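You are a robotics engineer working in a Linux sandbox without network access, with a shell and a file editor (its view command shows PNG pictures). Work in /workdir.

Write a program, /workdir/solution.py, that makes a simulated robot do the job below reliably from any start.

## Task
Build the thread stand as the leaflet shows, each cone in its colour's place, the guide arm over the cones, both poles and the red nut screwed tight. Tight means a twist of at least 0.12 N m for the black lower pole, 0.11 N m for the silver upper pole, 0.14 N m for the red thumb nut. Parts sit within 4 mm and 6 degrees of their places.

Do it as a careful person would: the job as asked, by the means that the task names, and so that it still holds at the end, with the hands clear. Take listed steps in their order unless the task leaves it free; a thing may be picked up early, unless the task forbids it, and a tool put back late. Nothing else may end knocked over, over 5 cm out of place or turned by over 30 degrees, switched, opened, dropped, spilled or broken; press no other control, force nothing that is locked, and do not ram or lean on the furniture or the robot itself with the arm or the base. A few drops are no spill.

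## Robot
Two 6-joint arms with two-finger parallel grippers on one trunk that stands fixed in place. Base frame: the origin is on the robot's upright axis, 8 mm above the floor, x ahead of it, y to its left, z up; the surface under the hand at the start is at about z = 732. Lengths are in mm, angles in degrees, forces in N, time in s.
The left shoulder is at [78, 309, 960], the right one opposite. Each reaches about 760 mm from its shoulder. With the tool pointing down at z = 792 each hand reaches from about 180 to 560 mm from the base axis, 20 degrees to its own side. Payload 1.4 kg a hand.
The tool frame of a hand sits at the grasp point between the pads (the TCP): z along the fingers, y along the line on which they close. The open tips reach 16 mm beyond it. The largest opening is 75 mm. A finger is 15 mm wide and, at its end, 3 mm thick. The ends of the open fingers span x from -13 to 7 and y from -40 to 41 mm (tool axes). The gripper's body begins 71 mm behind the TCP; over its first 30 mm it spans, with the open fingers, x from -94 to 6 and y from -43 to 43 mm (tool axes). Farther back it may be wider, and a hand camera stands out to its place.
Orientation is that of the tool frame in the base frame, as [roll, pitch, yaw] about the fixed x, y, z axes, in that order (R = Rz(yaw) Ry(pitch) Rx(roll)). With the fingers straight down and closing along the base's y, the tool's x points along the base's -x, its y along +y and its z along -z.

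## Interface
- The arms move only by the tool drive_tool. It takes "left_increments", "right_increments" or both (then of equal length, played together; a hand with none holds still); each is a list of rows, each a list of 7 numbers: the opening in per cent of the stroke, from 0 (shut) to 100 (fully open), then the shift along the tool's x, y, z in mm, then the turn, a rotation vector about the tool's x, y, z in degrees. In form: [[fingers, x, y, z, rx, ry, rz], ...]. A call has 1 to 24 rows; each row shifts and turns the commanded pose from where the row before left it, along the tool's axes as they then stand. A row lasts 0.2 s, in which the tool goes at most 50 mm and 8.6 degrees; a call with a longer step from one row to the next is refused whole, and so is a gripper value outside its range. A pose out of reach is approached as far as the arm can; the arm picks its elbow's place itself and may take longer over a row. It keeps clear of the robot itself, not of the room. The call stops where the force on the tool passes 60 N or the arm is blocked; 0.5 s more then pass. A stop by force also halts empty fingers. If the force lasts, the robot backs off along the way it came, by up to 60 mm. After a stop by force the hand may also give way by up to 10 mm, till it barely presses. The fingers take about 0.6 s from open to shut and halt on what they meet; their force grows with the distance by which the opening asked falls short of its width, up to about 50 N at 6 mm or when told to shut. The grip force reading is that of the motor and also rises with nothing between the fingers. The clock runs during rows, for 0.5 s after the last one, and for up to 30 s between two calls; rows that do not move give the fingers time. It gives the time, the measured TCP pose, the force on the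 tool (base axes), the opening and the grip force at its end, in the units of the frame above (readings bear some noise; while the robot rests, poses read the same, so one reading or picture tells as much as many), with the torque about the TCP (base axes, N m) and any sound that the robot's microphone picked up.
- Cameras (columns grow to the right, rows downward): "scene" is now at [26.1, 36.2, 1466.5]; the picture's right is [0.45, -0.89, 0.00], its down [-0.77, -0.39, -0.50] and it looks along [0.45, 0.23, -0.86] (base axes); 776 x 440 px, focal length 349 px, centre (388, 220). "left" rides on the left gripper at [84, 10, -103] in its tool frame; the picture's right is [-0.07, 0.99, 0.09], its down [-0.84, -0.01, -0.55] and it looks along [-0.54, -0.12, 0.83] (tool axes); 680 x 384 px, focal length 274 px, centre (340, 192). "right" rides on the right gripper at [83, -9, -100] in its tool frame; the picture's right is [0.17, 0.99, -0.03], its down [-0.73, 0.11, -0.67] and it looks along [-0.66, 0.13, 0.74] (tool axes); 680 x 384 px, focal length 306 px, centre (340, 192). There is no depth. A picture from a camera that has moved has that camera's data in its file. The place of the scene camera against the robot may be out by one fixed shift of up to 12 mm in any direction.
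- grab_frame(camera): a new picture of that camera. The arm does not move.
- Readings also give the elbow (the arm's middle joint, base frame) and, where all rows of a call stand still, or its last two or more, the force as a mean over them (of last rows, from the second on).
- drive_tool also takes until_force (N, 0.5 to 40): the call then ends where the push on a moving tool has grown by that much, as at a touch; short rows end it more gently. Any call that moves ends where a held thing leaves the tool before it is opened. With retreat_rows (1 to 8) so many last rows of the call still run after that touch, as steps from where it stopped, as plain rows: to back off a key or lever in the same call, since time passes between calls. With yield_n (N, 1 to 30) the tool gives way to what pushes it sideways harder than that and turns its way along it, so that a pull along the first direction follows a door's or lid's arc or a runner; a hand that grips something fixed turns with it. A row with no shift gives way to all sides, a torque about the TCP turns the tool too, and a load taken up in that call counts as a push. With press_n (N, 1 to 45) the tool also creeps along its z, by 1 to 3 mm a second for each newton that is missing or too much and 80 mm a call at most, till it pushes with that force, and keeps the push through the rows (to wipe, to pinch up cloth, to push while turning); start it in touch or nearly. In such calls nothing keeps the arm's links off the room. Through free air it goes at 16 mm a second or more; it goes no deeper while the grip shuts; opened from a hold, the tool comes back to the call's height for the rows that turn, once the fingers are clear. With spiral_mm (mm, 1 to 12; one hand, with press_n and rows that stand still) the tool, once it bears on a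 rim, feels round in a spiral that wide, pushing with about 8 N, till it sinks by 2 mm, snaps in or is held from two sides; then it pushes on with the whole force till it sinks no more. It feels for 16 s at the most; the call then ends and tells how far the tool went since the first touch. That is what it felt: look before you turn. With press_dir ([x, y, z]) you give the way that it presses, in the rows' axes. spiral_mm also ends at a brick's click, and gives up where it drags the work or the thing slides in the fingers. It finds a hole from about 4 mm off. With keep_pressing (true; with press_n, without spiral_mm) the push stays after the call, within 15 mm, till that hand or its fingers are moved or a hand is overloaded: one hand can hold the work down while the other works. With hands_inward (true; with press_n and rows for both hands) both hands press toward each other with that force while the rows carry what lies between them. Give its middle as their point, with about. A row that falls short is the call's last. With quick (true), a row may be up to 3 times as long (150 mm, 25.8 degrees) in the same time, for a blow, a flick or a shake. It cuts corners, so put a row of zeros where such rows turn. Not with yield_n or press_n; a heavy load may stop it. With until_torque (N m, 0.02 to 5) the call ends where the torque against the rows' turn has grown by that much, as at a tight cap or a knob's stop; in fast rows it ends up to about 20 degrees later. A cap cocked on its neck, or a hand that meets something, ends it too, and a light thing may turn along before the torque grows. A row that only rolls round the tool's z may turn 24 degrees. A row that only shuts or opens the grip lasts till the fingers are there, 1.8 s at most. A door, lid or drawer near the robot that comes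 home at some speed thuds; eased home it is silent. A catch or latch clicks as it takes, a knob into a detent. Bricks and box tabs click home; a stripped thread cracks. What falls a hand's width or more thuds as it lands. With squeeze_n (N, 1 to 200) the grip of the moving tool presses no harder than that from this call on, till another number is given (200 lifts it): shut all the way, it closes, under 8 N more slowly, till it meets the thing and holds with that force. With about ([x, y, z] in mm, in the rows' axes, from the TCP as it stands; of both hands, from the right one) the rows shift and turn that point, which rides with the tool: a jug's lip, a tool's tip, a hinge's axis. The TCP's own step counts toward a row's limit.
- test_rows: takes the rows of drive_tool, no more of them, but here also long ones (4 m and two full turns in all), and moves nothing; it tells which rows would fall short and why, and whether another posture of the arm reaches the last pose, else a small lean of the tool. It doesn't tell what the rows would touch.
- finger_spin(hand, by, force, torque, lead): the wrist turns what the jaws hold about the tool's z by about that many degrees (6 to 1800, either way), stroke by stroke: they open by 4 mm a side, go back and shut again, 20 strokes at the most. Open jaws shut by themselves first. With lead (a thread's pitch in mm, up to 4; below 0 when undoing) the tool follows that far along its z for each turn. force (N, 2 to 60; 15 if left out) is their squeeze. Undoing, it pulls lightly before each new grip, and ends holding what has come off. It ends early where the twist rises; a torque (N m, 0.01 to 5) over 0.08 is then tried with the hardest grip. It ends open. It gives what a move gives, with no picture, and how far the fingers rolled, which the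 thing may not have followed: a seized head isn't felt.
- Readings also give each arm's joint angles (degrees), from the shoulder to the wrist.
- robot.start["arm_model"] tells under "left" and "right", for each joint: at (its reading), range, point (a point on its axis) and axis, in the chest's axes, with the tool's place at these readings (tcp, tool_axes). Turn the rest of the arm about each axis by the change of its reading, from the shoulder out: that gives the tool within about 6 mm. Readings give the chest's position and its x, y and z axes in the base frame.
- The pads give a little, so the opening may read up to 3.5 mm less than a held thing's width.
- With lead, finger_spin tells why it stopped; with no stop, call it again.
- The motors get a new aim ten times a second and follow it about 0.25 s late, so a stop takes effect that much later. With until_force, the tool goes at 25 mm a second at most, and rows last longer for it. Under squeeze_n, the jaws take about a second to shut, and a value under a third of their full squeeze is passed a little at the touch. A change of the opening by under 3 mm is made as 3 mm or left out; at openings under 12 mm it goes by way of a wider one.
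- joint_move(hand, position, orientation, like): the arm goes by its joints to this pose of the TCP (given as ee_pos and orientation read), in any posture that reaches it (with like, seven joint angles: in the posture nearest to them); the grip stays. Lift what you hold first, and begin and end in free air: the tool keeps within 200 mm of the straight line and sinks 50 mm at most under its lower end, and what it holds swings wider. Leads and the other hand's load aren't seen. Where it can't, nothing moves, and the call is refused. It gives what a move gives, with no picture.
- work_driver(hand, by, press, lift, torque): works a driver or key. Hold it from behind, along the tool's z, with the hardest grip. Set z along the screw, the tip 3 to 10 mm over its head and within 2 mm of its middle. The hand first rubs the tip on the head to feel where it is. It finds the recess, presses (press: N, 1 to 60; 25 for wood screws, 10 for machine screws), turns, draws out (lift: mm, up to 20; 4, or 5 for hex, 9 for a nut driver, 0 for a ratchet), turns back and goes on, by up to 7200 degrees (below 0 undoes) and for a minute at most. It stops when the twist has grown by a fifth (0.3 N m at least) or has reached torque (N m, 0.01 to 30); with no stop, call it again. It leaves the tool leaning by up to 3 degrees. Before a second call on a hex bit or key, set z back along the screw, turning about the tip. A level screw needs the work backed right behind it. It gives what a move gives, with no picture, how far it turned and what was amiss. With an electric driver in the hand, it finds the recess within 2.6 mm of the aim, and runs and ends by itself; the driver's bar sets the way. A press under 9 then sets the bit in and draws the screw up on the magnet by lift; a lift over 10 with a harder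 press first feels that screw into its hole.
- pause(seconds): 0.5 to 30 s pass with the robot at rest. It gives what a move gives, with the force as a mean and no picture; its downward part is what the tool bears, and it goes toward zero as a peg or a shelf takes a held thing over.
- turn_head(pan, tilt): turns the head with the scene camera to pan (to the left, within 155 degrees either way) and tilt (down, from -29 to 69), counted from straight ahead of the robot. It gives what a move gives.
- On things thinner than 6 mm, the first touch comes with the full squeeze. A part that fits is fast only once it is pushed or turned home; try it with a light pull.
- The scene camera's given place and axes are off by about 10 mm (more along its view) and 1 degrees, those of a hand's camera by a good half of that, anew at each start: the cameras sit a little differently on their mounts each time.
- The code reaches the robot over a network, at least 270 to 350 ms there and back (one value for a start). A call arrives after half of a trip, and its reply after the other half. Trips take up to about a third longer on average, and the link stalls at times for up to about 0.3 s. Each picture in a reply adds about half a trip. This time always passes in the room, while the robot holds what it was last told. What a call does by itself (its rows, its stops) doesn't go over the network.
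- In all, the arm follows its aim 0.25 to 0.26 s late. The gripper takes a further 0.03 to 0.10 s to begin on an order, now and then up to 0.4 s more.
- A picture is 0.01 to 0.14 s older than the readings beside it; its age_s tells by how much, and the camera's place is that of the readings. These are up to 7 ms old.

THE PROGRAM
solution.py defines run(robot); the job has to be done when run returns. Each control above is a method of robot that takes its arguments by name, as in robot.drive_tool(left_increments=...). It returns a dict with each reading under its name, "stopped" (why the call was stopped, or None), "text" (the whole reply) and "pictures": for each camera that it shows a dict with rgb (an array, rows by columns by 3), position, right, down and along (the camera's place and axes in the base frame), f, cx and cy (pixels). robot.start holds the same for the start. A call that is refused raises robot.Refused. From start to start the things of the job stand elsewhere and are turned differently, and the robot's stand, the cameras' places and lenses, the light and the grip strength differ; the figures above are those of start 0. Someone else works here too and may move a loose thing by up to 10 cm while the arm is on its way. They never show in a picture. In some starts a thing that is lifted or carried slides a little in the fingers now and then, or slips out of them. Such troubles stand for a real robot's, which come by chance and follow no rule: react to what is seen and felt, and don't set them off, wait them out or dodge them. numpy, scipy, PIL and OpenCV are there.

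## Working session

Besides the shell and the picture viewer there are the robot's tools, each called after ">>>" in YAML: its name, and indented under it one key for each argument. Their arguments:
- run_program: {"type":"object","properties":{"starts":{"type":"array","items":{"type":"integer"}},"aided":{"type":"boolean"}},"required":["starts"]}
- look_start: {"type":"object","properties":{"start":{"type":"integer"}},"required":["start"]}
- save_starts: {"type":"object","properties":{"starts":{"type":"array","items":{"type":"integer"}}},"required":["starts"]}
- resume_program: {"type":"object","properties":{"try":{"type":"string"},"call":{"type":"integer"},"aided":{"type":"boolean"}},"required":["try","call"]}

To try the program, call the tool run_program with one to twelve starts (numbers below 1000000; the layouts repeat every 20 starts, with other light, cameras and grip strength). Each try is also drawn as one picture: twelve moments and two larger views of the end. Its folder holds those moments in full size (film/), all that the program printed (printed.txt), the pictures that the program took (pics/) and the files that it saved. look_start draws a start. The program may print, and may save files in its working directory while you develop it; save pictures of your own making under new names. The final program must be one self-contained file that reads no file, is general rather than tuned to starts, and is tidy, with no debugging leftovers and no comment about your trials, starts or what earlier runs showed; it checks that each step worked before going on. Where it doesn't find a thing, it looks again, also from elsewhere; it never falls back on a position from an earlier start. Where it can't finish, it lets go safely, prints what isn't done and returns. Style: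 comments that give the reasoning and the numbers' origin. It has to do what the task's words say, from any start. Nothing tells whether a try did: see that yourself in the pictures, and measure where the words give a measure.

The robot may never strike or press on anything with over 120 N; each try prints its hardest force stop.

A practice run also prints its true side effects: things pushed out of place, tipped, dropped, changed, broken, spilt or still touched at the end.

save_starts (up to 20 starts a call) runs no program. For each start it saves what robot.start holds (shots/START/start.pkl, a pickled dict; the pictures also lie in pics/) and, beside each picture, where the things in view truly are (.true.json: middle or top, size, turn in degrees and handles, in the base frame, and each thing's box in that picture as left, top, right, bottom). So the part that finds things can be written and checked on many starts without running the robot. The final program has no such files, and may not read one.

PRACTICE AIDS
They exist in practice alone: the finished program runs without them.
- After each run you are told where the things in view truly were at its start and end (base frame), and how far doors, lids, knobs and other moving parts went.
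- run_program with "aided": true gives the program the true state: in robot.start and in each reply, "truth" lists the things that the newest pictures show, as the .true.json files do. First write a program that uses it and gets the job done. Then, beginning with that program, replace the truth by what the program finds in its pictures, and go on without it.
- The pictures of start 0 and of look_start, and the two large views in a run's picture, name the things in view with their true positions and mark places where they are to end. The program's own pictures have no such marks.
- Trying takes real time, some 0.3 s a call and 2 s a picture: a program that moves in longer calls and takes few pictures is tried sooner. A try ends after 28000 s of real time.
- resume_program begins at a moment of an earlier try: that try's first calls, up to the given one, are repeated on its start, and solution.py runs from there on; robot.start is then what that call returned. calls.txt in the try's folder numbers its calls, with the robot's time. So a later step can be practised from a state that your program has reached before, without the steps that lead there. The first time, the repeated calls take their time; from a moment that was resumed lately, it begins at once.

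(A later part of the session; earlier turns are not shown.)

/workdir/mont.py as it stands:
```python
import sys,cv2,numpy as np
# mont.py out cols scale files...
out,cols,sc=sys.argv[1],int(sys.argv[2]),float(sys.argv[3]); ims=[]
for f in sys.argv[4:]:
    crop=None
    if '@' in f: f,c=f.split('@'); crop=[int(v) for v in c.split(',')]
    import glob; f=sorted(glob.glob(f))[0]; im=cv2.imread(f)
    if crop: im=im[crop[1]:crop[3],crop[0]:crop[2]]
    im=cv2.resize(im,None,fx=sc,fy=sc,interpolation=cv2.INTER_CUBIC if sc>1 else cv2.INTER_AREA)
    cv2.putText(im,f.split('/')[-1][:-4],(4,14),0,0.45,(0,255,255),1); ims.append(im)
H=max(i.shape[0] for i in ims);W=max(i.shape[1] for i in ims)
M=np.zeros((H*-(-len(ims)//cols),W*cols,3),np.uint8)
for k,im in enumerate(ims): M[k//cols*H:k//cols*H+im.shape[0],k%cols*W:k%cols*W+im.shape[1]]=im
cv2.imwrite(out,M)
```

```bash
cd /workdir; cat src/i_skills.py
```

```text
# ----------------------------------------------------------------------------
# Taking, setting down, inserting and screwing.
# ----------------------------------------------------------------------------
def check_hold(rig, hand):
    """The pads give, so the opening reads up to 3.5 mm less than the part's width."""
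    thing = rig.world.held(hand)
    if thing and rig.arms[hand].gap < GRIPS[thing.kind].width * 0.8 - 3.5:
        rig.world.forget(thing)
        raise Trouble("the %s slipped out of the fingers" % thing.kind)


def reach_for(rig, hand, thing, tool):
    """Bring the open fingers round a part, looking at it on the way. tool() is the pose for it."""
    world, gap, planned = rig.world, GRIPS[thing.kind].gap, tool()
    rig.park(OTHER[hand])
    rig.fingers(hand, gap)
    if not thing.built:
        look_at(rig, hand, thing, 30, 260)
    for attempt in range(4):
        if thing not in world.things or apart(planned, tool())[0] > 20:
            raise Trouble("the %s is no longer where it was" % thing.kind)
        aim = backed_off(tool())
        rig.go(hand, aim)
        view = rig.look(hand)
        if thing not in view.found and not attempt:
            if not confirm(rig, hand, thing) and thing in world.things and not thing.built:
                world.forget(thing)
        elif thing in world.things and apart(aim, backed_off(tool()))[0] < 4:
            break
    if thing not in world.things or Room(world, hand, [thing], True).along([backed_off(tool()), tool()], gap) < 1:
        raise Trouble("the way to the %s isn't free" % thing.kind)
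    if rig.line(hand, between(backed_off(tool()), tool(), 0.3), tool(), step=8):
        raise Trouble("the hand met something beside the %s" % thing.kind)
    rig.look(hand)
    if thing not in world.things:
        raise Trouble("the %s is no longer where it was" % thing.kind)
    rig.settle(hand, tool())


def take(rig, thing, carry):
    hold, grip = carry.hold, GRIPS[thing.kind]
    hand, arm, yaw = hold.hand, rig.arms[hold.hand], carry.source.ways[hold][1]

    def tool():
        stance = min(stances(thing.pose(), arm.root), key=lambda stance: abs(wrap(stance[0] - yaw)))
        return hold.tool(thing, thing.pose(), *stance)

    reach_for(rig, hand, thing, tool)
    rig.fingers(hand, 0, squeeze_n=grip.squeeze)
    # The pads centre the part between them.
    local = inv(arm.pose()) @ thing.pose()
    local[1, 3] -= apply(local, (thing.axis + Z * hold.height) * thing.scale())[1]
    thing.put(arm, local, np.zeros(6))
    thing.loosen(thing.doubt(Z * 8, (0.5, 0.2, 0.5), (0.6, 1.0, 0.6)))
    rig.holds[hand] = hold
    check_hold(rig, hand)
    stopped = rig.line(hand, shifted(arm.pose(), Z * grip.lift), step=7)
    check_hold(rig, hand)
    if stopped:
        raise Trouble("the %s doesn't come free" % thing.kind)


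def over(thing, T, yaw, lean=0.0):
    """The tool pose that brings a held part to T. A round part may head any way, so the hand heads to yaw."""
    local = thing.relative()
    axis = local[:3, 2]
    across = unit(Y - axis * axis[1])
    R = turn(Z * yaw) @ turn(Y * lean) @ np.array([np.cross(across, axis), across, axis])
    if thing.kind == "guide arm":
        R = turn(Z * (heading(T[:3, 0]) - heading(R @ local[:3, 0]))) @ R
    mouth = thing.axis * thing.scale()
    return pose(R, apply(T, mouth) - R @ apply(local, mouth))


def let_go(rig, hand, parent, T):
    """Open the fingers and draw back; the part stays on parent, about at T."""
    thing = rig.world.held(hand)
    rig.relax(hand)
    rig.fingers(hand, GRIPS[thing.kind].gap)
    thing.put(parent, inv(parent.pose()) @ T, lying(0, thing.kind in CARRIERS or on_its_side(T)))
    thing.loosen(thing.leeway())
    withdraw(rig, hand)


def withdraw(rig, hand):
    rig.line(hand, backed_off(rig.arms[hand].pose()), step=8)


def set_down(rig, hand, stop):
    """Put the held part on the table."""
    world, thing = rig.world, rig.world.held(hand)

    def aim(up):
        T = over(thing, stop.pose, *stop.ways[rig.holds[hand]][1:])
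        lowest = apply(T, [*apply(thing.relative(), thing.shape.cloud * thing.scale()), *TIP_CORNERS])[:, 2].min()
        return shifted(T, Z * (world.table_z() + up - lowest))

    rig.go(hand, aim(25))
    rig.look(hand)
    rig.line(hand, aim(5), step=6)
    rig.settle(hand, aim(4), 1.5)
    rig.line(hand, aim(-2.5), step=2, touching=True)
    check_hold(rig, hand)
    let_go(rig, hand, world.table, stop.pose)
    rig.look(hand)


def insert(rig, hand, seat, yaw):
    """Line the held part up over its seat, and lower it until it rests there."""
    world, arm, thing = rig.world, rig.arms[hand], rig.world.held(hand)

    def aim(sunk, aside=0.0):
        return shifted(over(thing, seat.pose(thing, sunk), yaw), aside)

    def sunk():
        return (seat.entry() - thing.point(thing.axis))[2]

    def lower(to, aside, step):
        rig.line(hand, aim(to, aside), step=step, touching=True, until_force=16)
        trace(rig, hand, "lower %.0f" % to, thing, seat)

    def across(y, p, d):
        return abs(abs(wrap(y - yaw)) - 90) / 2 + abs(p - 25) / 2 + d / 4

    rig.go(hand, aim(-18))
    if seat.on.kind == "spindle":
        seat.on.loosen(0.5 * seat.on.leeway()[:, 3:])       # it rocks in its hole
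    # The hand's own camera can't tell how far out the part is; the other one, from the side, can.
    way = [body for T in (aim(seat.free), aim(seat.free / 2), backed_off(aim(seat.free)))
           for body in world.arm_bodies(hand, arm.solve(T), STROKE)]
    cameras = [hand]
    if thing.kind not in CONES and watch(rig, OTHER[hand], seat.entry() + Z * 2, across, way):
        cameras.append(OTHER[hand])
    for attempt in range(7):
        check_hold(rig, hand)
        seen = [t for camera in cameras for t in rig.look(camera).found]
        if seat.on not in seen and seat.on.kind in CARRIERS:
            raise Trouble("the %s isn't where it was" % seat.on.kind)
        # Later tries go round the first aim, in case the pictures are a little off.
        aside = 0.55 * np.sqrt(max(attempt - 1, 0)) * turn(Z * (yaw + 137.5 * attempt)) @ X
        rig.line(hand, aim(-5, aside), step=5, until_force=16)
        rig.look(hand)
        rig.settle(hand, aim(-3, aside), 0.6)
        trace(rig, hand, "hover", thing, seat)
        # A part that is caught on the rim seems to sink by up to 3 mm, as the arm bends.
        lower(min(seat.free + 3, 6.5), aside, 2)
        if seat.free > 5 and sunk() > 3.8:
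            # It follows a leaning spindle, which is where it should be at the bottom.
            aside = level(seat.on.point(seat.at - Z * seat.free) - seat.entry())
            if seat.free > 25:
                lower(seat.free - 12, aside, 5)
                rig.aims.pop(hand, None)        # what it lacks here is sag, not pressure
            lower(seat.free + 3.5, aside, 3)
        rig.relax(hand)
        check_hold(rig, hand)
        rig.look(hand)
        trace(rig, hand, "rest", thing, seat)
        if -min(3.0, 0.45 * seat.free) < sunk() - seat.free < 2.5 + 0.1 * seat.free:
            return
        rig.line(hand, shifted(arm.pose(), Z * (max(sunk(), 0) + 9)), step=5)
    raise Trouble("the %s doesn't find its seat" % thing.kind)


def leave(rig, hand, seat):
    """Let go of a part in its seat, and see that it stays there."""
    world, thing = rig.world, rig.world.held(hand)
    T = seat.pose(thing, seat.free)
    thing.built = True
    let_go(rig, hand, seat.on.root(), T)
    seen = thing in rig.look(hand).found
    trace(rig, hand, "left", thing, seat)
    if seat.free > 10:      # it went down so far on its pin that it can't have come off
        return
    if not seen and not confirm(rig, hand, thing):
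        world.forget(thing)
        raise Trouble("the %s doesn't show in its seat" % thing.kind)
    if norm(thing.pose()[:3, 3] - T[:3, 3]) > 2.8:
        thing.built = False
        raise Trouble("the %s sits beside its seat" % thing.kind)


def twist(rig, hand, thing, by, down=0.0, **options):
    """Turn the hand clockwise about a part's axis. Returns the torque against it at the end, in N m."""
    T, about, count = shifted(rig.arms[hand].pose(), -Z * down), thing.pose()[:3, 3], int(abs(by) / 7) + 1
    rig.line(hand, *[turned(T, -Z * by * (i + 1) / count, about) for i in range(count)], touching=down > 0, **options)
    lever = rig.arms[hand].pose()[:3, 3] - about
    return rig.reply[hand + "_ft_torque"][2] + np.cross(lever / 1000, rig.reply[hand + "_force"])[2]


LEAD = 1.25         # mm a turn: the studs are M8
TIGHT = 0.2         # N m beyond the arm's friction: the task's 0.11 to 0.14, and room for the reading's error


def screw(rig, thing, seat):
    """Turn a part that sits on its thread until it is down and tight."""
    grip, strokes = GRIPS[thing.kind], plan_strokes(rig.world, thing)
    if strokes is None:
        raise Trouble("no hand can turn the %s" % thing.kind)
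    hold, first, last = strokes
    hand, arm, friction = hold.hand, rig.arms[hold.hand], [0.08]
    debug("strokes", strokes)

    def tool():
        return hold.tool(thing, thing.pose(), first)

    def left_to_go():
        return seat.depth - (seat.entry() - thing.pose()[:3, 3])[2]

    def regrip(sunk):
        rig.relax(hand)
        rig.fingers(hand, grip.width + 13)
        twist(rig, hand, thing, wrap(yaw_of(arm.pose()) - first))
        thing.local = shifted(thing.local, -Z * np.clip(left_to_go(), 0, sunk))
        thing.loosen(lying(0, height=0.3))
        rig.look(hand)
        rig.settle(hand, tool(), 1.2)
        if rig.fingers(hand, 0, squeeze_n=grip.squeeze) < 0.8 * grip.width - 3.5:
            raise Trouble("the %s isn't between the fingers" % thing.kind)

    reach_for(rig, hand, thing, tool)
    rig.fingers(hand, 0, squeeze_n=grip.squeeze)
    lead, idle = LEAD * (first - last) / 360, 0
    for stroke in range(int((left_to_go() + 3) / lead)):
        # A light push lets the thread take.
        torque = twist(rig, hand, thing, first - last, 3.0 * (stroke < 2), until_torque=0.25)
        stalled = rig.reply["stopped"] or torque > np.median(friction) + TIGHT
        debug(" stroke", stroke, "%.2f %.1f" % (torque, left_to_go()), thing.match, rig.reply["stopped"])
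        idle += left_to_go() < 0.1
        if not stalled and left_to_go() > 1:
            friction.append(torque)
        regrip(lead)
        if (stalled or idle > 2) and left_to_go() < 2:
            # A stop on torque lets the arm spring back, which can undo the thread. So end with
            # small steps that only go forward; the pads slip before anything can strip.
            twists = []
            while len(twists) < 8 and (len(twists) < 2 or min(twists[-2:]) < 1.4 * TIGHT):
                twists.append(twist(rig, hand, thing, 5) - np.median(friction))
            debug(" final", np.array(twists), left_to_go())
            if sorted(twists[-4:])[-2] > TIGHT:
                rig.fingers(hand, grip.gap)
                withdraw(rig, hand)
                thing.put(thing.parent, inv(thing.parent.pose()) @ seat.pose(thing, seat.depth), lying(0.2, 0, 0.3, 0.2))
                return
            regrip(0)
    raise Trouble("the %s doesn't get tight" % thing.kind)


def skew(guide):
    """How far the guide arm's bar is turned from the row of cones."""
    return wrap(heading(guide.relative()[:3, 0]))


def square(rig, guide):
    """The guide arm swings freely until the nut is tight. If it stands askew, shut the fingers
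    lightly where its bar or its spoke should be. At its ends, a degree makes 2 mm."""
    world = rig.world
    hand = min(HANDS, key=lambda hand: norm(guide.pose()[:3, 3] - ROOTS[hand]))
    for _ in range(4):
        rig.park(OTHER[hand])
        guide.loosen(guide.leeway()[:, 5:])
        guide.steady = False
        if not confirm(rig, hand, guide):
            guide.loosen(4 * guide.leeway()[:, 5:])
            raise Trouble("the guide arm doesn't show over the cones")
        debug(" skew", skew(guide))
        if abs(skew(guide)) < 1.2:
            return
        T = turned(guide.pose(), -Z * np.clip(skew(guide), -15, 15), guide.point(guide.axis))
        rooms = {hand: Room(world, hand, close_work=True) for hand in HANDS}
        pinches = [(hand, tool_at(apply(T, at), heading(T[:3, 0]) + spin + back, pitch, 6))
                   for at, spin in (((0, -8, 2), 90), ((-70, -36.8, 2), 0), ((70, -36.8, 2), 0))
                   for hand, back, pitch in itertools.product(HANDS, (0, 180), (24, 36, 48))]
        costs = [access_cost(rooms[hand], tool, STROKE, 10) for hand, tool in pinches]
        if min(costs) == np.inf:
            break
        hand, tool = pinches[np.argmin(costs)]
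        rig.park(OTHER[hand])
        rig.fingers(hand, STROKE)
        rig.go(hand, backed_off(tool))
        rig.line(hand, tool, step=8)
        rig.settle(hand, tool, 0.5)
        for opening in (55, 40, 28, 0, 45):
            rig.fingers(hand, opening, squeeze_n=6)
        withdraw(rig, hand)
    if abs(skew(guide)) > 3:
        raise Trouble("the guide arm stays askew")
```

```bash
cd /workdir; for s in 101 104 108; do echo "#### $s"; cut -c1-200 runs/016_start$s/d/out.txt | grep -v '^ *File\|^    ' | head -30; ls runs/016_start$s/d | grep '^o' | tr '\n' ' '; done; for s in 102 103 105 106 107; do echo "#### $s"; grep '==\|!!\|forgot\|refit\|FAILED\|END\| > \|skew' runs/016_start$s/d/out.txt | cut -c1-140 | grep -v 'done [0-9]* fit_part\|until_torque\|torque' | head -40; done
```

```text
#### 101
31 forgot [] found 0
33 forgot [] found 0
35 forgot [] found 0
37 forgot [] found 0
39 forgot [] found 0
41 forgot [] found 0
43 forgot [] found 0
46 FAILED Traceback (most recent call last):
core.Trouble: the right camera's pictures don't agree with the head's

48 == done end t=85 real 57 cpu 5
o0004.jpg o0006.jpg o0008.jpg o0012.jpg o0014.jpg o0016.jpg o0018.jpg o0020.jpg o0022.jpg o0024.jpg o0031.jpg o0033.jpg o0035.jpg o0037.jpg o0039.jpg o0041.jpg o0043.jpg o0048.jpg out.txt #### 104
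12 forgot [] found 0
14 forgot [] found 0
16 forgot [] found 0
18 forgot [] found 0
20 forgot [] found 0
22 forgot [] found 0
24 forgot [] found 0
26 FAILED Traceback (most recent call last):
core.Trouble: the left camera's pictures don't agree with the head's

28 == done end t=46 real 32 cpu 3
o0004.jpg o0006.jpg o0008.jpg o0012.jpg o0014.jpg o0016.jpg o0018.jpg o0020.jpg o0022.jpg o0024.jpg o0028.jpg out.txt #### 108
30 forgot [] found 0
32 forgot [] found 0
34 forgot [] found 0
36 forgot [] found 0
38 forgot [] found 0
40 forgot [] found 0
42 forgot [] found 0
45 FAILED Traceback (most recent call last):
core.Trouble: the right camera's pictures don't agree with the head's

47 == done end t=77 real 53 cpu 5
o0004.jpg o0006.jpg o0008.jpg o0012.jpg o0014.jpg o0016.jpg o0018.jpg o0020.jpg o0022.jpg o0024.jpg o0030.jpg o0032.jpg o0034.jpg o0036.jpg o0038.jpg o0040.jpg o0042.jpg o0047.jpg out.txt #### 102
41 forgot [] found 0
48 forgot [] found 0
48 == done 0  t=84 real 57 cpu 6
167 == done 2 screw lower pole t=305 real 241 cpu 14
173 refit spindle 0.1 mm 0.7 deg 0.50>0.78
233 refit spindle 0.3 mm 1.2 deg 0.53>0.95
272 refit spindle 1.3 mm 0.4 deg 0.10>0.97
272 refit upper pole 5.8 mm 0.0 deg 0.39>0.99
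287 forgot [] found 0
292   > stopped in row 4 (left hand): the force on the tool changed by as much as was asked; the commanded pose now lies on the row's line, 
296 forgot [] found 0
302   > stopped in row 5 (left hand): the force on the tool changed by as much as was asked; the commanded pose now lies on the row's line, 
306 forgot [] found 0
317   > stopped in row 5 (left hand): the force on the tool changed by as much as was asked; the commanded pose now lies on the row's line, 
321 forgot [] found 0
326   > stopped in row 5 (left hand): the force on the tool changed by as much as was asked; the commanded pose now lies on the row's line, 
330 forgot [] found 0
338   > stopped in row 5 (left hand): the force on the tool changed by as much as was asked; the commanded pose now lies on the row's line, 
342 forgot [] found 0
356 forgot [] found 0
363   > stopped in row 5 (left hand): the force on the tool changed by as much as was asked; the commanded pose now lies on the row's line, 
421 refit spindle 0.3 mm 0.8 deg 0.41>1.00
428   > stopped in row 6 (left hand): the force on the tool changed by as much as was asked; the commanded pose now lies on the row's line, 
429 refit spindle 0.1 mm 1.4 deg 0.36>1.00
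460   > stopped in row 6 (left hand): the force on the tool changed by as much as was asked; the commanded pose now lies on the row's line, 
522 refit spindle 0.5 mm 1.5 deg 0.64>0.97
535 refit spindle 0.8 mm 0.8 deg 0.28>0.94
535 refit spindle 0.9 mm 0.9 deg 0.46>0.93
535 refit lower pole 1.2 mm 0.3 deg 0.16>0.99
535 refit dish 0.9 mm 0.2 deg 0.44>0.97
535 refit dish 1.1 mm 0.1 deg 0.22>0.94
535 refit dish 0.7 mm 0.5 deg 0.54>0.85
602 refit spindle 0.6 mm 0.8 deg 0.24>0.86
602 refit centre 0.4 mm 2.4 deg 0.42>0.64
800 == done 16 screw upper pole t=1335 real 1686 cpu 80
804 refit teal cone 1.7 mm 1.4 deg 0.40>0.84
816 !! Trying again: no free way for the left arm
818 !! Trying again: the seat of the guide arm is out of reach
820 !! Trying again: the seat of the guide arm is out of reach
822 !! Trying again: the seat of the guide arm is out of reach
#### 103
31 forgot [] found 0
50 == done 0  t=81 real 56 cpu 5
58 refit spindle 0.4 mm 0.8 deg 0.44>0.89
155 == done 2 screw lower pole t=280 real 235 cpu 11
206 forgot [] found 0
241 forgot [] found 0
251 forgot [] found 0
254   > stopped in row 5 (left hand): the force on the tool changed by as much as was asked; the commanded pose now lies on the row's line, 
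301 refit spindle 0.0 mm 1.4 deg 0.39>0.92
301 refit spindle 0.2 mm 0.2 deg 0.53>0.78
336 refit spindle 0.3 mm 0.4 deg 0.39>1.00
412 forgot [('centre', [490.0, 593.0])] found 3
441 forgot [] found 0
471 forgot [] found 0
498 refit orange cone 1.1 mm 1.0 deg 0.67>0.84
527 refit orange cone 0.8 mm 0.9 deg 0.35>0.84
684 == done 16 screw upper pole t=1182 real 1545 cpu 68
853 !! Trying again: the nut doesn't find its seat
905 refit nut 0.4 mm 0.7 deg 0.73>0.92
907 refit guide arm 1.1 mm 0.2 deg 0.38>0.97
920  skew 0.13228214948634331
920 == done 19 square guide arm t=1523 real 2237 cpu 101
979 refit guide arm 0.3 mm 0.6 deg 0.53>0.78
1067 refit guide arm 0.8 mm 2.1 deg 0.43>0.82
1081 == done 20 screw nut t=1838 real 3448 cpu 105
1133 refit eyelet 0.2 mm 1.3 deg 0.62>0.78
1182 refit eyelet 1.2 mm 1.5 deg 0.47>0.98
1186 == done end t=2008 real 3686 cpu 118
#### 105
12 forgot [('centre', [569.0, 356.0])] found 11
49 forgot [] found 0
49 == done 0  t=85 real 57 cpu 5
164 == done 2 screw lower pole t=315 real 255 cpu 13
239 refit spindle 0.4 mm 1.1 deg 0.39>0.89
241 refit spindle 0.9 mm 0.1 deg 0.13>0.93
253 refit spindle 0.3 mm 0.7 deg 0.58>0.93
281 refit spindle 0.5 mm 0.2 deg 0.31>0.87
289 refit spindle 0.4 mm 0.1 deg 0.50>0.81
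394 refit spindle 0.7 mm 2.4 deg 0.30>1.00
394 refit spindle 1.6 mm 0.4 deg 0.38>0.94
452 refit spindle 0.1 mm 3.0 deg 0.47>1.00
460 refit spindle 0.3 mm 0.8 deg 0.30>0.88
500 refit centre 0.4 mm 1.7 deg 0.68>0.84
536 refit spindle 0.5 mm 0.7 deg 0.51>1.00
543 forgot [('centre', [568.0, 354.0])] found 4
543 !! Trying again: the centre is no longer where it was
545 refit centre 7.8 mm 0.0 deg 0.46>0.96
560 refit spindle 0.1 mm 1.0 deg 0.54>0.96
597 refit orange cone 3.0 mm 0.1 deg 0.48>0.80
809 == done 16 screw upper pole t=1398 real 1750 cpu 87
813 refit dish 3.5 mm 1.7 deg 0.38>0.79
817 refit teal cone 3.0 mm 0.9 deg 0.53>0.84
867  skew -0.5503965265577904
867 == done 19 square guide arm t=1505 real 1895 cpu 96
1049 refit guide arm 0.8 mm 1.2 deg 0.55>0.84
1062 refit guide arm 1.3 mm 2.2 deg 0.48>0.86
1082 == done 20 screw nut t=1917 real 3222 cpu 101
1086 refit teal cone 2.2 mm 0.9 deg 0.41>0.90
1137 forgot [] found 0
1139 forgot [] found 0
1142 forgot [] found 0
1145 forgot [] found 0
1164 refit eyelet 3.2 mm 0.2 deg 0.57>0.78
1177 == done end t=2082 real 3421 cpu 115
#### 106
49 == done 0  t=85 real 59 cpu 5
154 == done 2 screw lower pole t=287 real 227 cpu 13
177 forgot [('centre', [422.0, 377.0])] found 13
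197   > stopped in row 5 (left hand): the force on the tool changed by as much as was asked; the commanded pose now lies on the row's line, 
200 refit lower pole 0.6 mm 0.4 deg 0.49>0.96
223   > stopped in row 5 (left hand): the force on the tool changed by as much as was asked; the commanded pose now lies on the row's line, 
249   > stopped in row 5 (left hand): the force on the tool changed by as much as was asked; the commanded pose now lies on the row's line, 
262 !! Trying again: the spindle doesn't find its seat
300 forgot [('centre', [662.0, 595.0]), ('centre', [422.0, 377.0])] found 12
319 forgot [('centre', [553.0, -217.0])] found 3
335 forgot [('centre', [392.0, 474.0])] found 13
341   > stopped in row 4 (left hand): the force on the tool changed by as much as was asked; the commanded pose now lies on the row's line, 
377 refit spindle 0.3 mm 0.3 deg 0.49>0.98
393 refit spindle 0.7 mm 2.4 deg 0.38>1.00
396 refit spindle 0.4 mm 0.2 deg 0.52>0.94
413 refit dish 1.5 mm 1.4 deg 0.39>0.88
413 refit dish 1.0 mm 0.1 deg 0.74>0.93
433   > stopped in row 6 (left hand): the force on the tool changed by as much as was asked; the commanded pose now lies on the row's line, 
479   > stopped in row 5 (left hand): the force on the tool changed by as much as was asked; the commanded pose now lies on the row's line, 
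480 refit spindle 0.2 mm 1.2 deg 0.21>0.98
499 refit spindle 0.2 mm 0.9 deg 0.35>0.89
533 refit spindle 0.3 mm 1.0 deg 0.29>0.95
533 refit spindle 0.7 mm 1.0 deg 0.51>0.95
545 refit spindle 0.2 mm 0.9 deg 0.12>0.97
569 refit centre 3.3 mm 0.7 deg 0.39>0.76
582   > stopped in row 6 (left hand): the force on the tool changed by as much as was asked; the commanded pose now lies on the row's line, 
583 refit spindle 0.5 mm 1.4 deg 0.33>1.00
639 refit centre 1.1 mm 1.3 deg 0.38>0.75
660 refit centre 1.1 mm 1.4 deg 0.57>0.75
690 refit teal cone 2.0 mm 1.4 deg 0.78>0.94
753 refit upper pole 0.6 mm 0.9 deg 0.49>0.96
816 == done 16 screw upper pole t=1377 real 1718 cpu 86
893 forgot [] found 0
904 refit guide arm 0.5 mm 1.2 deg 0.34>0.77
918 refit nut 1.6 mm 0.6 deg 0.50>0.82
937  skew -3.2648209651878233
950  skew -2.222505088006727
963  skew 0.6904990993472495
963 == done 19 square guide arm t=1594 real 2113 cpu 98
1081 forgot [] found 0
#### 107
30 forgot [('lower pole', [346.0, 868.0])] found 11
34 refit eyelet 4.7 mm 0.0 deg 0.15>0.82
49 forgot [] found 0
49 == done 0  t=85 real 58 cpu 6
149 == done 2 screw lower pole t=282 real 233 cpu 12
183 refit lower pole 0.5 mm 1.0 deg 0.52>0.90
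285 !! Trying again: the spindle doesn't find its seat
372   > stopped in row 5 (right hand): the force on the tool changed by as much as was asked; the commanded pose now lies on the row's line,
375 refit dish 5.9 mm 0.0 deg 0.42>0.90
375 forgot [('centre', [439.0, 314.0])] found 6
378 refit spindle 0.5 mm 0.5 deg 0.49>0.94
394 refit spindle 0.4 mm 0.6 deg 0.29>0.98
398   > stopped in row 5 (right hand): the force on the tool changed by as much as was asked; the commanded pose now lies on the row's line,
401 refit dish 4.3 mm 0.0 deg 0.39>0.83
401 forgot [('centre', [440.0, 314.0])] found 6
402 refit dish 8.1 mm 0.0 deg 0.50>0.83
420 refit spindle 0.4 mm 0.3 deg 0.24>0.99
434 refit spindle 0.5 mm 0.4 deg 0.45>0.98
434 refit lower pole 0.4 mm 0.4 deg 0.32>0.96
443 !! Trying again: the spindle doesn't find its seat
448 forgot [('cream cone', [378.0, 489.0])] found 19
458   > stopped in row 5 (right hand): the force on the tool changed by as much as was asked; the commanded pose now lies on the row's line,
462 forgot [('eyelet', [402.0, 5.0])] found 13
485 refit dish 5.7 mm 0.0 deg 0.42>0.89
485 refit dish 6.3 mm 0.0 deg 0.24>0.85
485 refit centre 4.9 mm 0.0 deg 0.47>0.82
488 refit spindle 0.4 mm 0.1 deg 0.21>0.98
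488 refit lower pole 0.3 mm 0.3 deg 0.50>0.96
492   > stopped in row 5 (right hand): the force on the tool changed by as much as was asked; the commanded pose now lies on the row's line,
495 refit dish 6.4 mm 0.0 deg 0.42>0.82
495 refit dish 7.0 mm 0.0 deg 0.24>0.87
495 forgot [('centre', [552.0, 396.0]), ('centre', [440.0, 314.0])] found 7
496 forgot [('dish', [622.0, 285.0])] found 11
538 refit spindle 0.2 mm 0.3 deg 0.61>0.97
543 forgot [] found 0
549 refit spindle 0.2 mm 0.6 deg 0.64>0.97
563 refit spindle 0.0 mm 3.1 deg 0.51>0.94
565 refit lower pole 0.6 mm 0.3 deg 0.55>0.91
574 refit spindle 0.5 mm 0.4 deg 0.47>0.78
595 refit eyelet 4.1 mm 0.0 deg 0.29>0.93
```

```bash
cd /workdir; cat rp.py lg.py dv.py rec.py | head -120; python mont.py /tmp/m.png 3 0.75 runs/016_start101/d/o0031.jpg runs/016_start101/d/o0035.jpg runs/016_start101/d/o0041.jpg runs/016_start104/d/o0012.jpg runs/016_start104/d/o0014.jpg runs/016_start104/d/o0022.jpg runs/016_start108/d/o0030.jpg runs/016_start108/d/o0034.jpg runs/016_start108/d/o0040.jpg
```

```text
from lg import *
def replay(rig,d,lo=0,hi=1e9):
    "yields (n,name,kw,reply,view or None) with the arms updated"
    for n,name,kw,r in readlog(d):
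        if name=='start' or n<=lo: continue
        if n>hi: return
        v=None
        if name=='grab_frame':
            c=kw['camera'];p=dict(r['pictures'][c]);p['rgb']=cv2.imread(f'/workdir/runs/{d}/'+p['rgb'])[...,::-1];v=rig.world.view(c,p)
        else:
            rig.reply=r
            for h,a in rig.arms.items(): a.moved_to(read_pose(r,h));a.gap=r[h+'_finger_gap']
        yield n,name,kw,r,v
from dv import *
import sys
def readlog(d):
    f=open(f'/workdir/runs/{d}/d/log.pkl','rb');L=[]
    while True:
        try: L.append(pickle.load(f))
        except EOFError: return L
def follow(logs,h,lo=0,hi=1e9):
    C=None
    for n,name,kw,r in logs:
        if name=='start':
            if C is None: C=read_pose(r,h)
            continue
        if name=='grab_frame': continue
        rows=kw.get(h+'_increments',[])
        for row in rows: C=C@pose(turn(row[4:]),row[1:4])
        T=read_pose(r,h)
        if lo<=n<=hi and (rows or name=='pause'): print(n,name[:5],len(rows),'q',joints_for(h,T),'q-cmd',joints_for(h,T)-joints_for(h,C),'p-cmd',T[:3,3]-C[:3,3])
if __name__=='__main__':
    follow(sum([readlog(d) for d in sys.argv[1].split(',')],[]),sys.argv[2],*map(int,sys.argv[3:]))
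import os; os.environ['OMP_NUM_THREADS']='1'; os.environ['OPENBLAS_NUM_THREADS']='1'
from core import *
import pickle,glob,time
np.set_printoptions(precision=2,suppress=True,linewidth=170)
NAME={'steel spindle':'spindle','black cone dish':'dish','white cone centre':'centre','teal thread cone':'teal cone','orange thread cone':'orange cone','cream thread cone':'cream cone','green guide arm':'guide arm','pink thread eyelet':'eyelet','black lower pole':'lower pole','silver upper pole':'upper pole','parts rack':'rack','thread stand foot':'foot','red thumb nut':'nut'}
def overlay(w,v,sc=2):
    im=cv2.resize(v.rgb[...,::-1].astype(np.uint8),None,fx=sc,fy=sc,interpolation=cv2.INTER_CUBIC);B=w.blockers()
    for t in w.things:
        o=w.outline(v,t,B)
        if o:
            for u in v.project(t.point(o.points)): cv2.circle(im,tuple(np.round(((u+.5)*sc-.5)*8).astype(int).tolist()),6,(0,255,255) if (t.match or 0)>=.55 else (0,0,255),-1,cv2.LINE_AA,3)
    return im
def compare(w,T):
    E=[];miss=[]
    for t in T:
        c=[x.point(x.shape.middle)-t['centre'] for x in w.all(NAME[t['name']])]
        e=min(c,key=norm) if c else None
        if e is None or norm(e)>45: miss.append(NAME[t['name']])
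        else: E.append(e)
    return np.array(E),miss
"""practice harness: records calls, saves pictures/overlays, checkpoints"""
import os,pickle,time,cv2,numpy as np
class Rec:
    def __init__(s,robot,n0=0,verbose=False):
        s.robot=robot;s.start=robot.start;s.Refused=robot.Refused;s.n=n0;s.verbose=verbose;os.makedirs('d',exist_ok=True);s.log=open('d/log.pkl','wb');s.dump('start',{},robot.start)
    def dump(s,name,kw,r):
        r=dict(r);P={}
        for c,p in r.get('pictures',{}).items():
            P[c]=dict(p);P[c]['rgb']=f'd/{s.n:04d}_{c}.png';cv2.imwrite(P[c]['rgb'],p['rgb'][...,::-1])
        r['pictures']=P;pickle.dump((s.n,name,kw,r),s.log);s.log.flush()
    def __getattr__(s,name):
        def f(**kw):
            r=getattr(s.robot,name)(**kw);s.n+=1;s.dump(name,kw,r);return r
        return f
def save(rig,name):
    robot=rig.robot;rig.robot=None;pickle.dump((robot.n,rig),open(f'd/ck_{name}.pkl','wb'));rig.robot=robot;print('checkpoint',name,robot.n)
def load(robot,path):
    n,rig=pickle.load(open(path,'rb'));rig.robot=Rec(robot,n);return rig
def say(rig,h,tag=''):
    r=rig.reply;extra=[l for l in r['text'].split('\n') if not l.startswith(('left','right','chest','head','t:')) and l.strip()]
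    print(rig.robot.n,tag,'p',rig.arms[h].pose()[:3,3]-[0,0,rig.world.table_z()],'F',r[h+'_force'],r[h+'_ft_torque'],'gap',r[h+'_finger_gap'],r[h+'_finger_force'],r['stopped'] or '',' | '.join(extra)[:300])
def show(rig,v,tag=''):
    import dv;cv2.imwrite(f'd/o{rig.robot.n:04d}{tag}.png',dv.overlay(rig.world,v))
```

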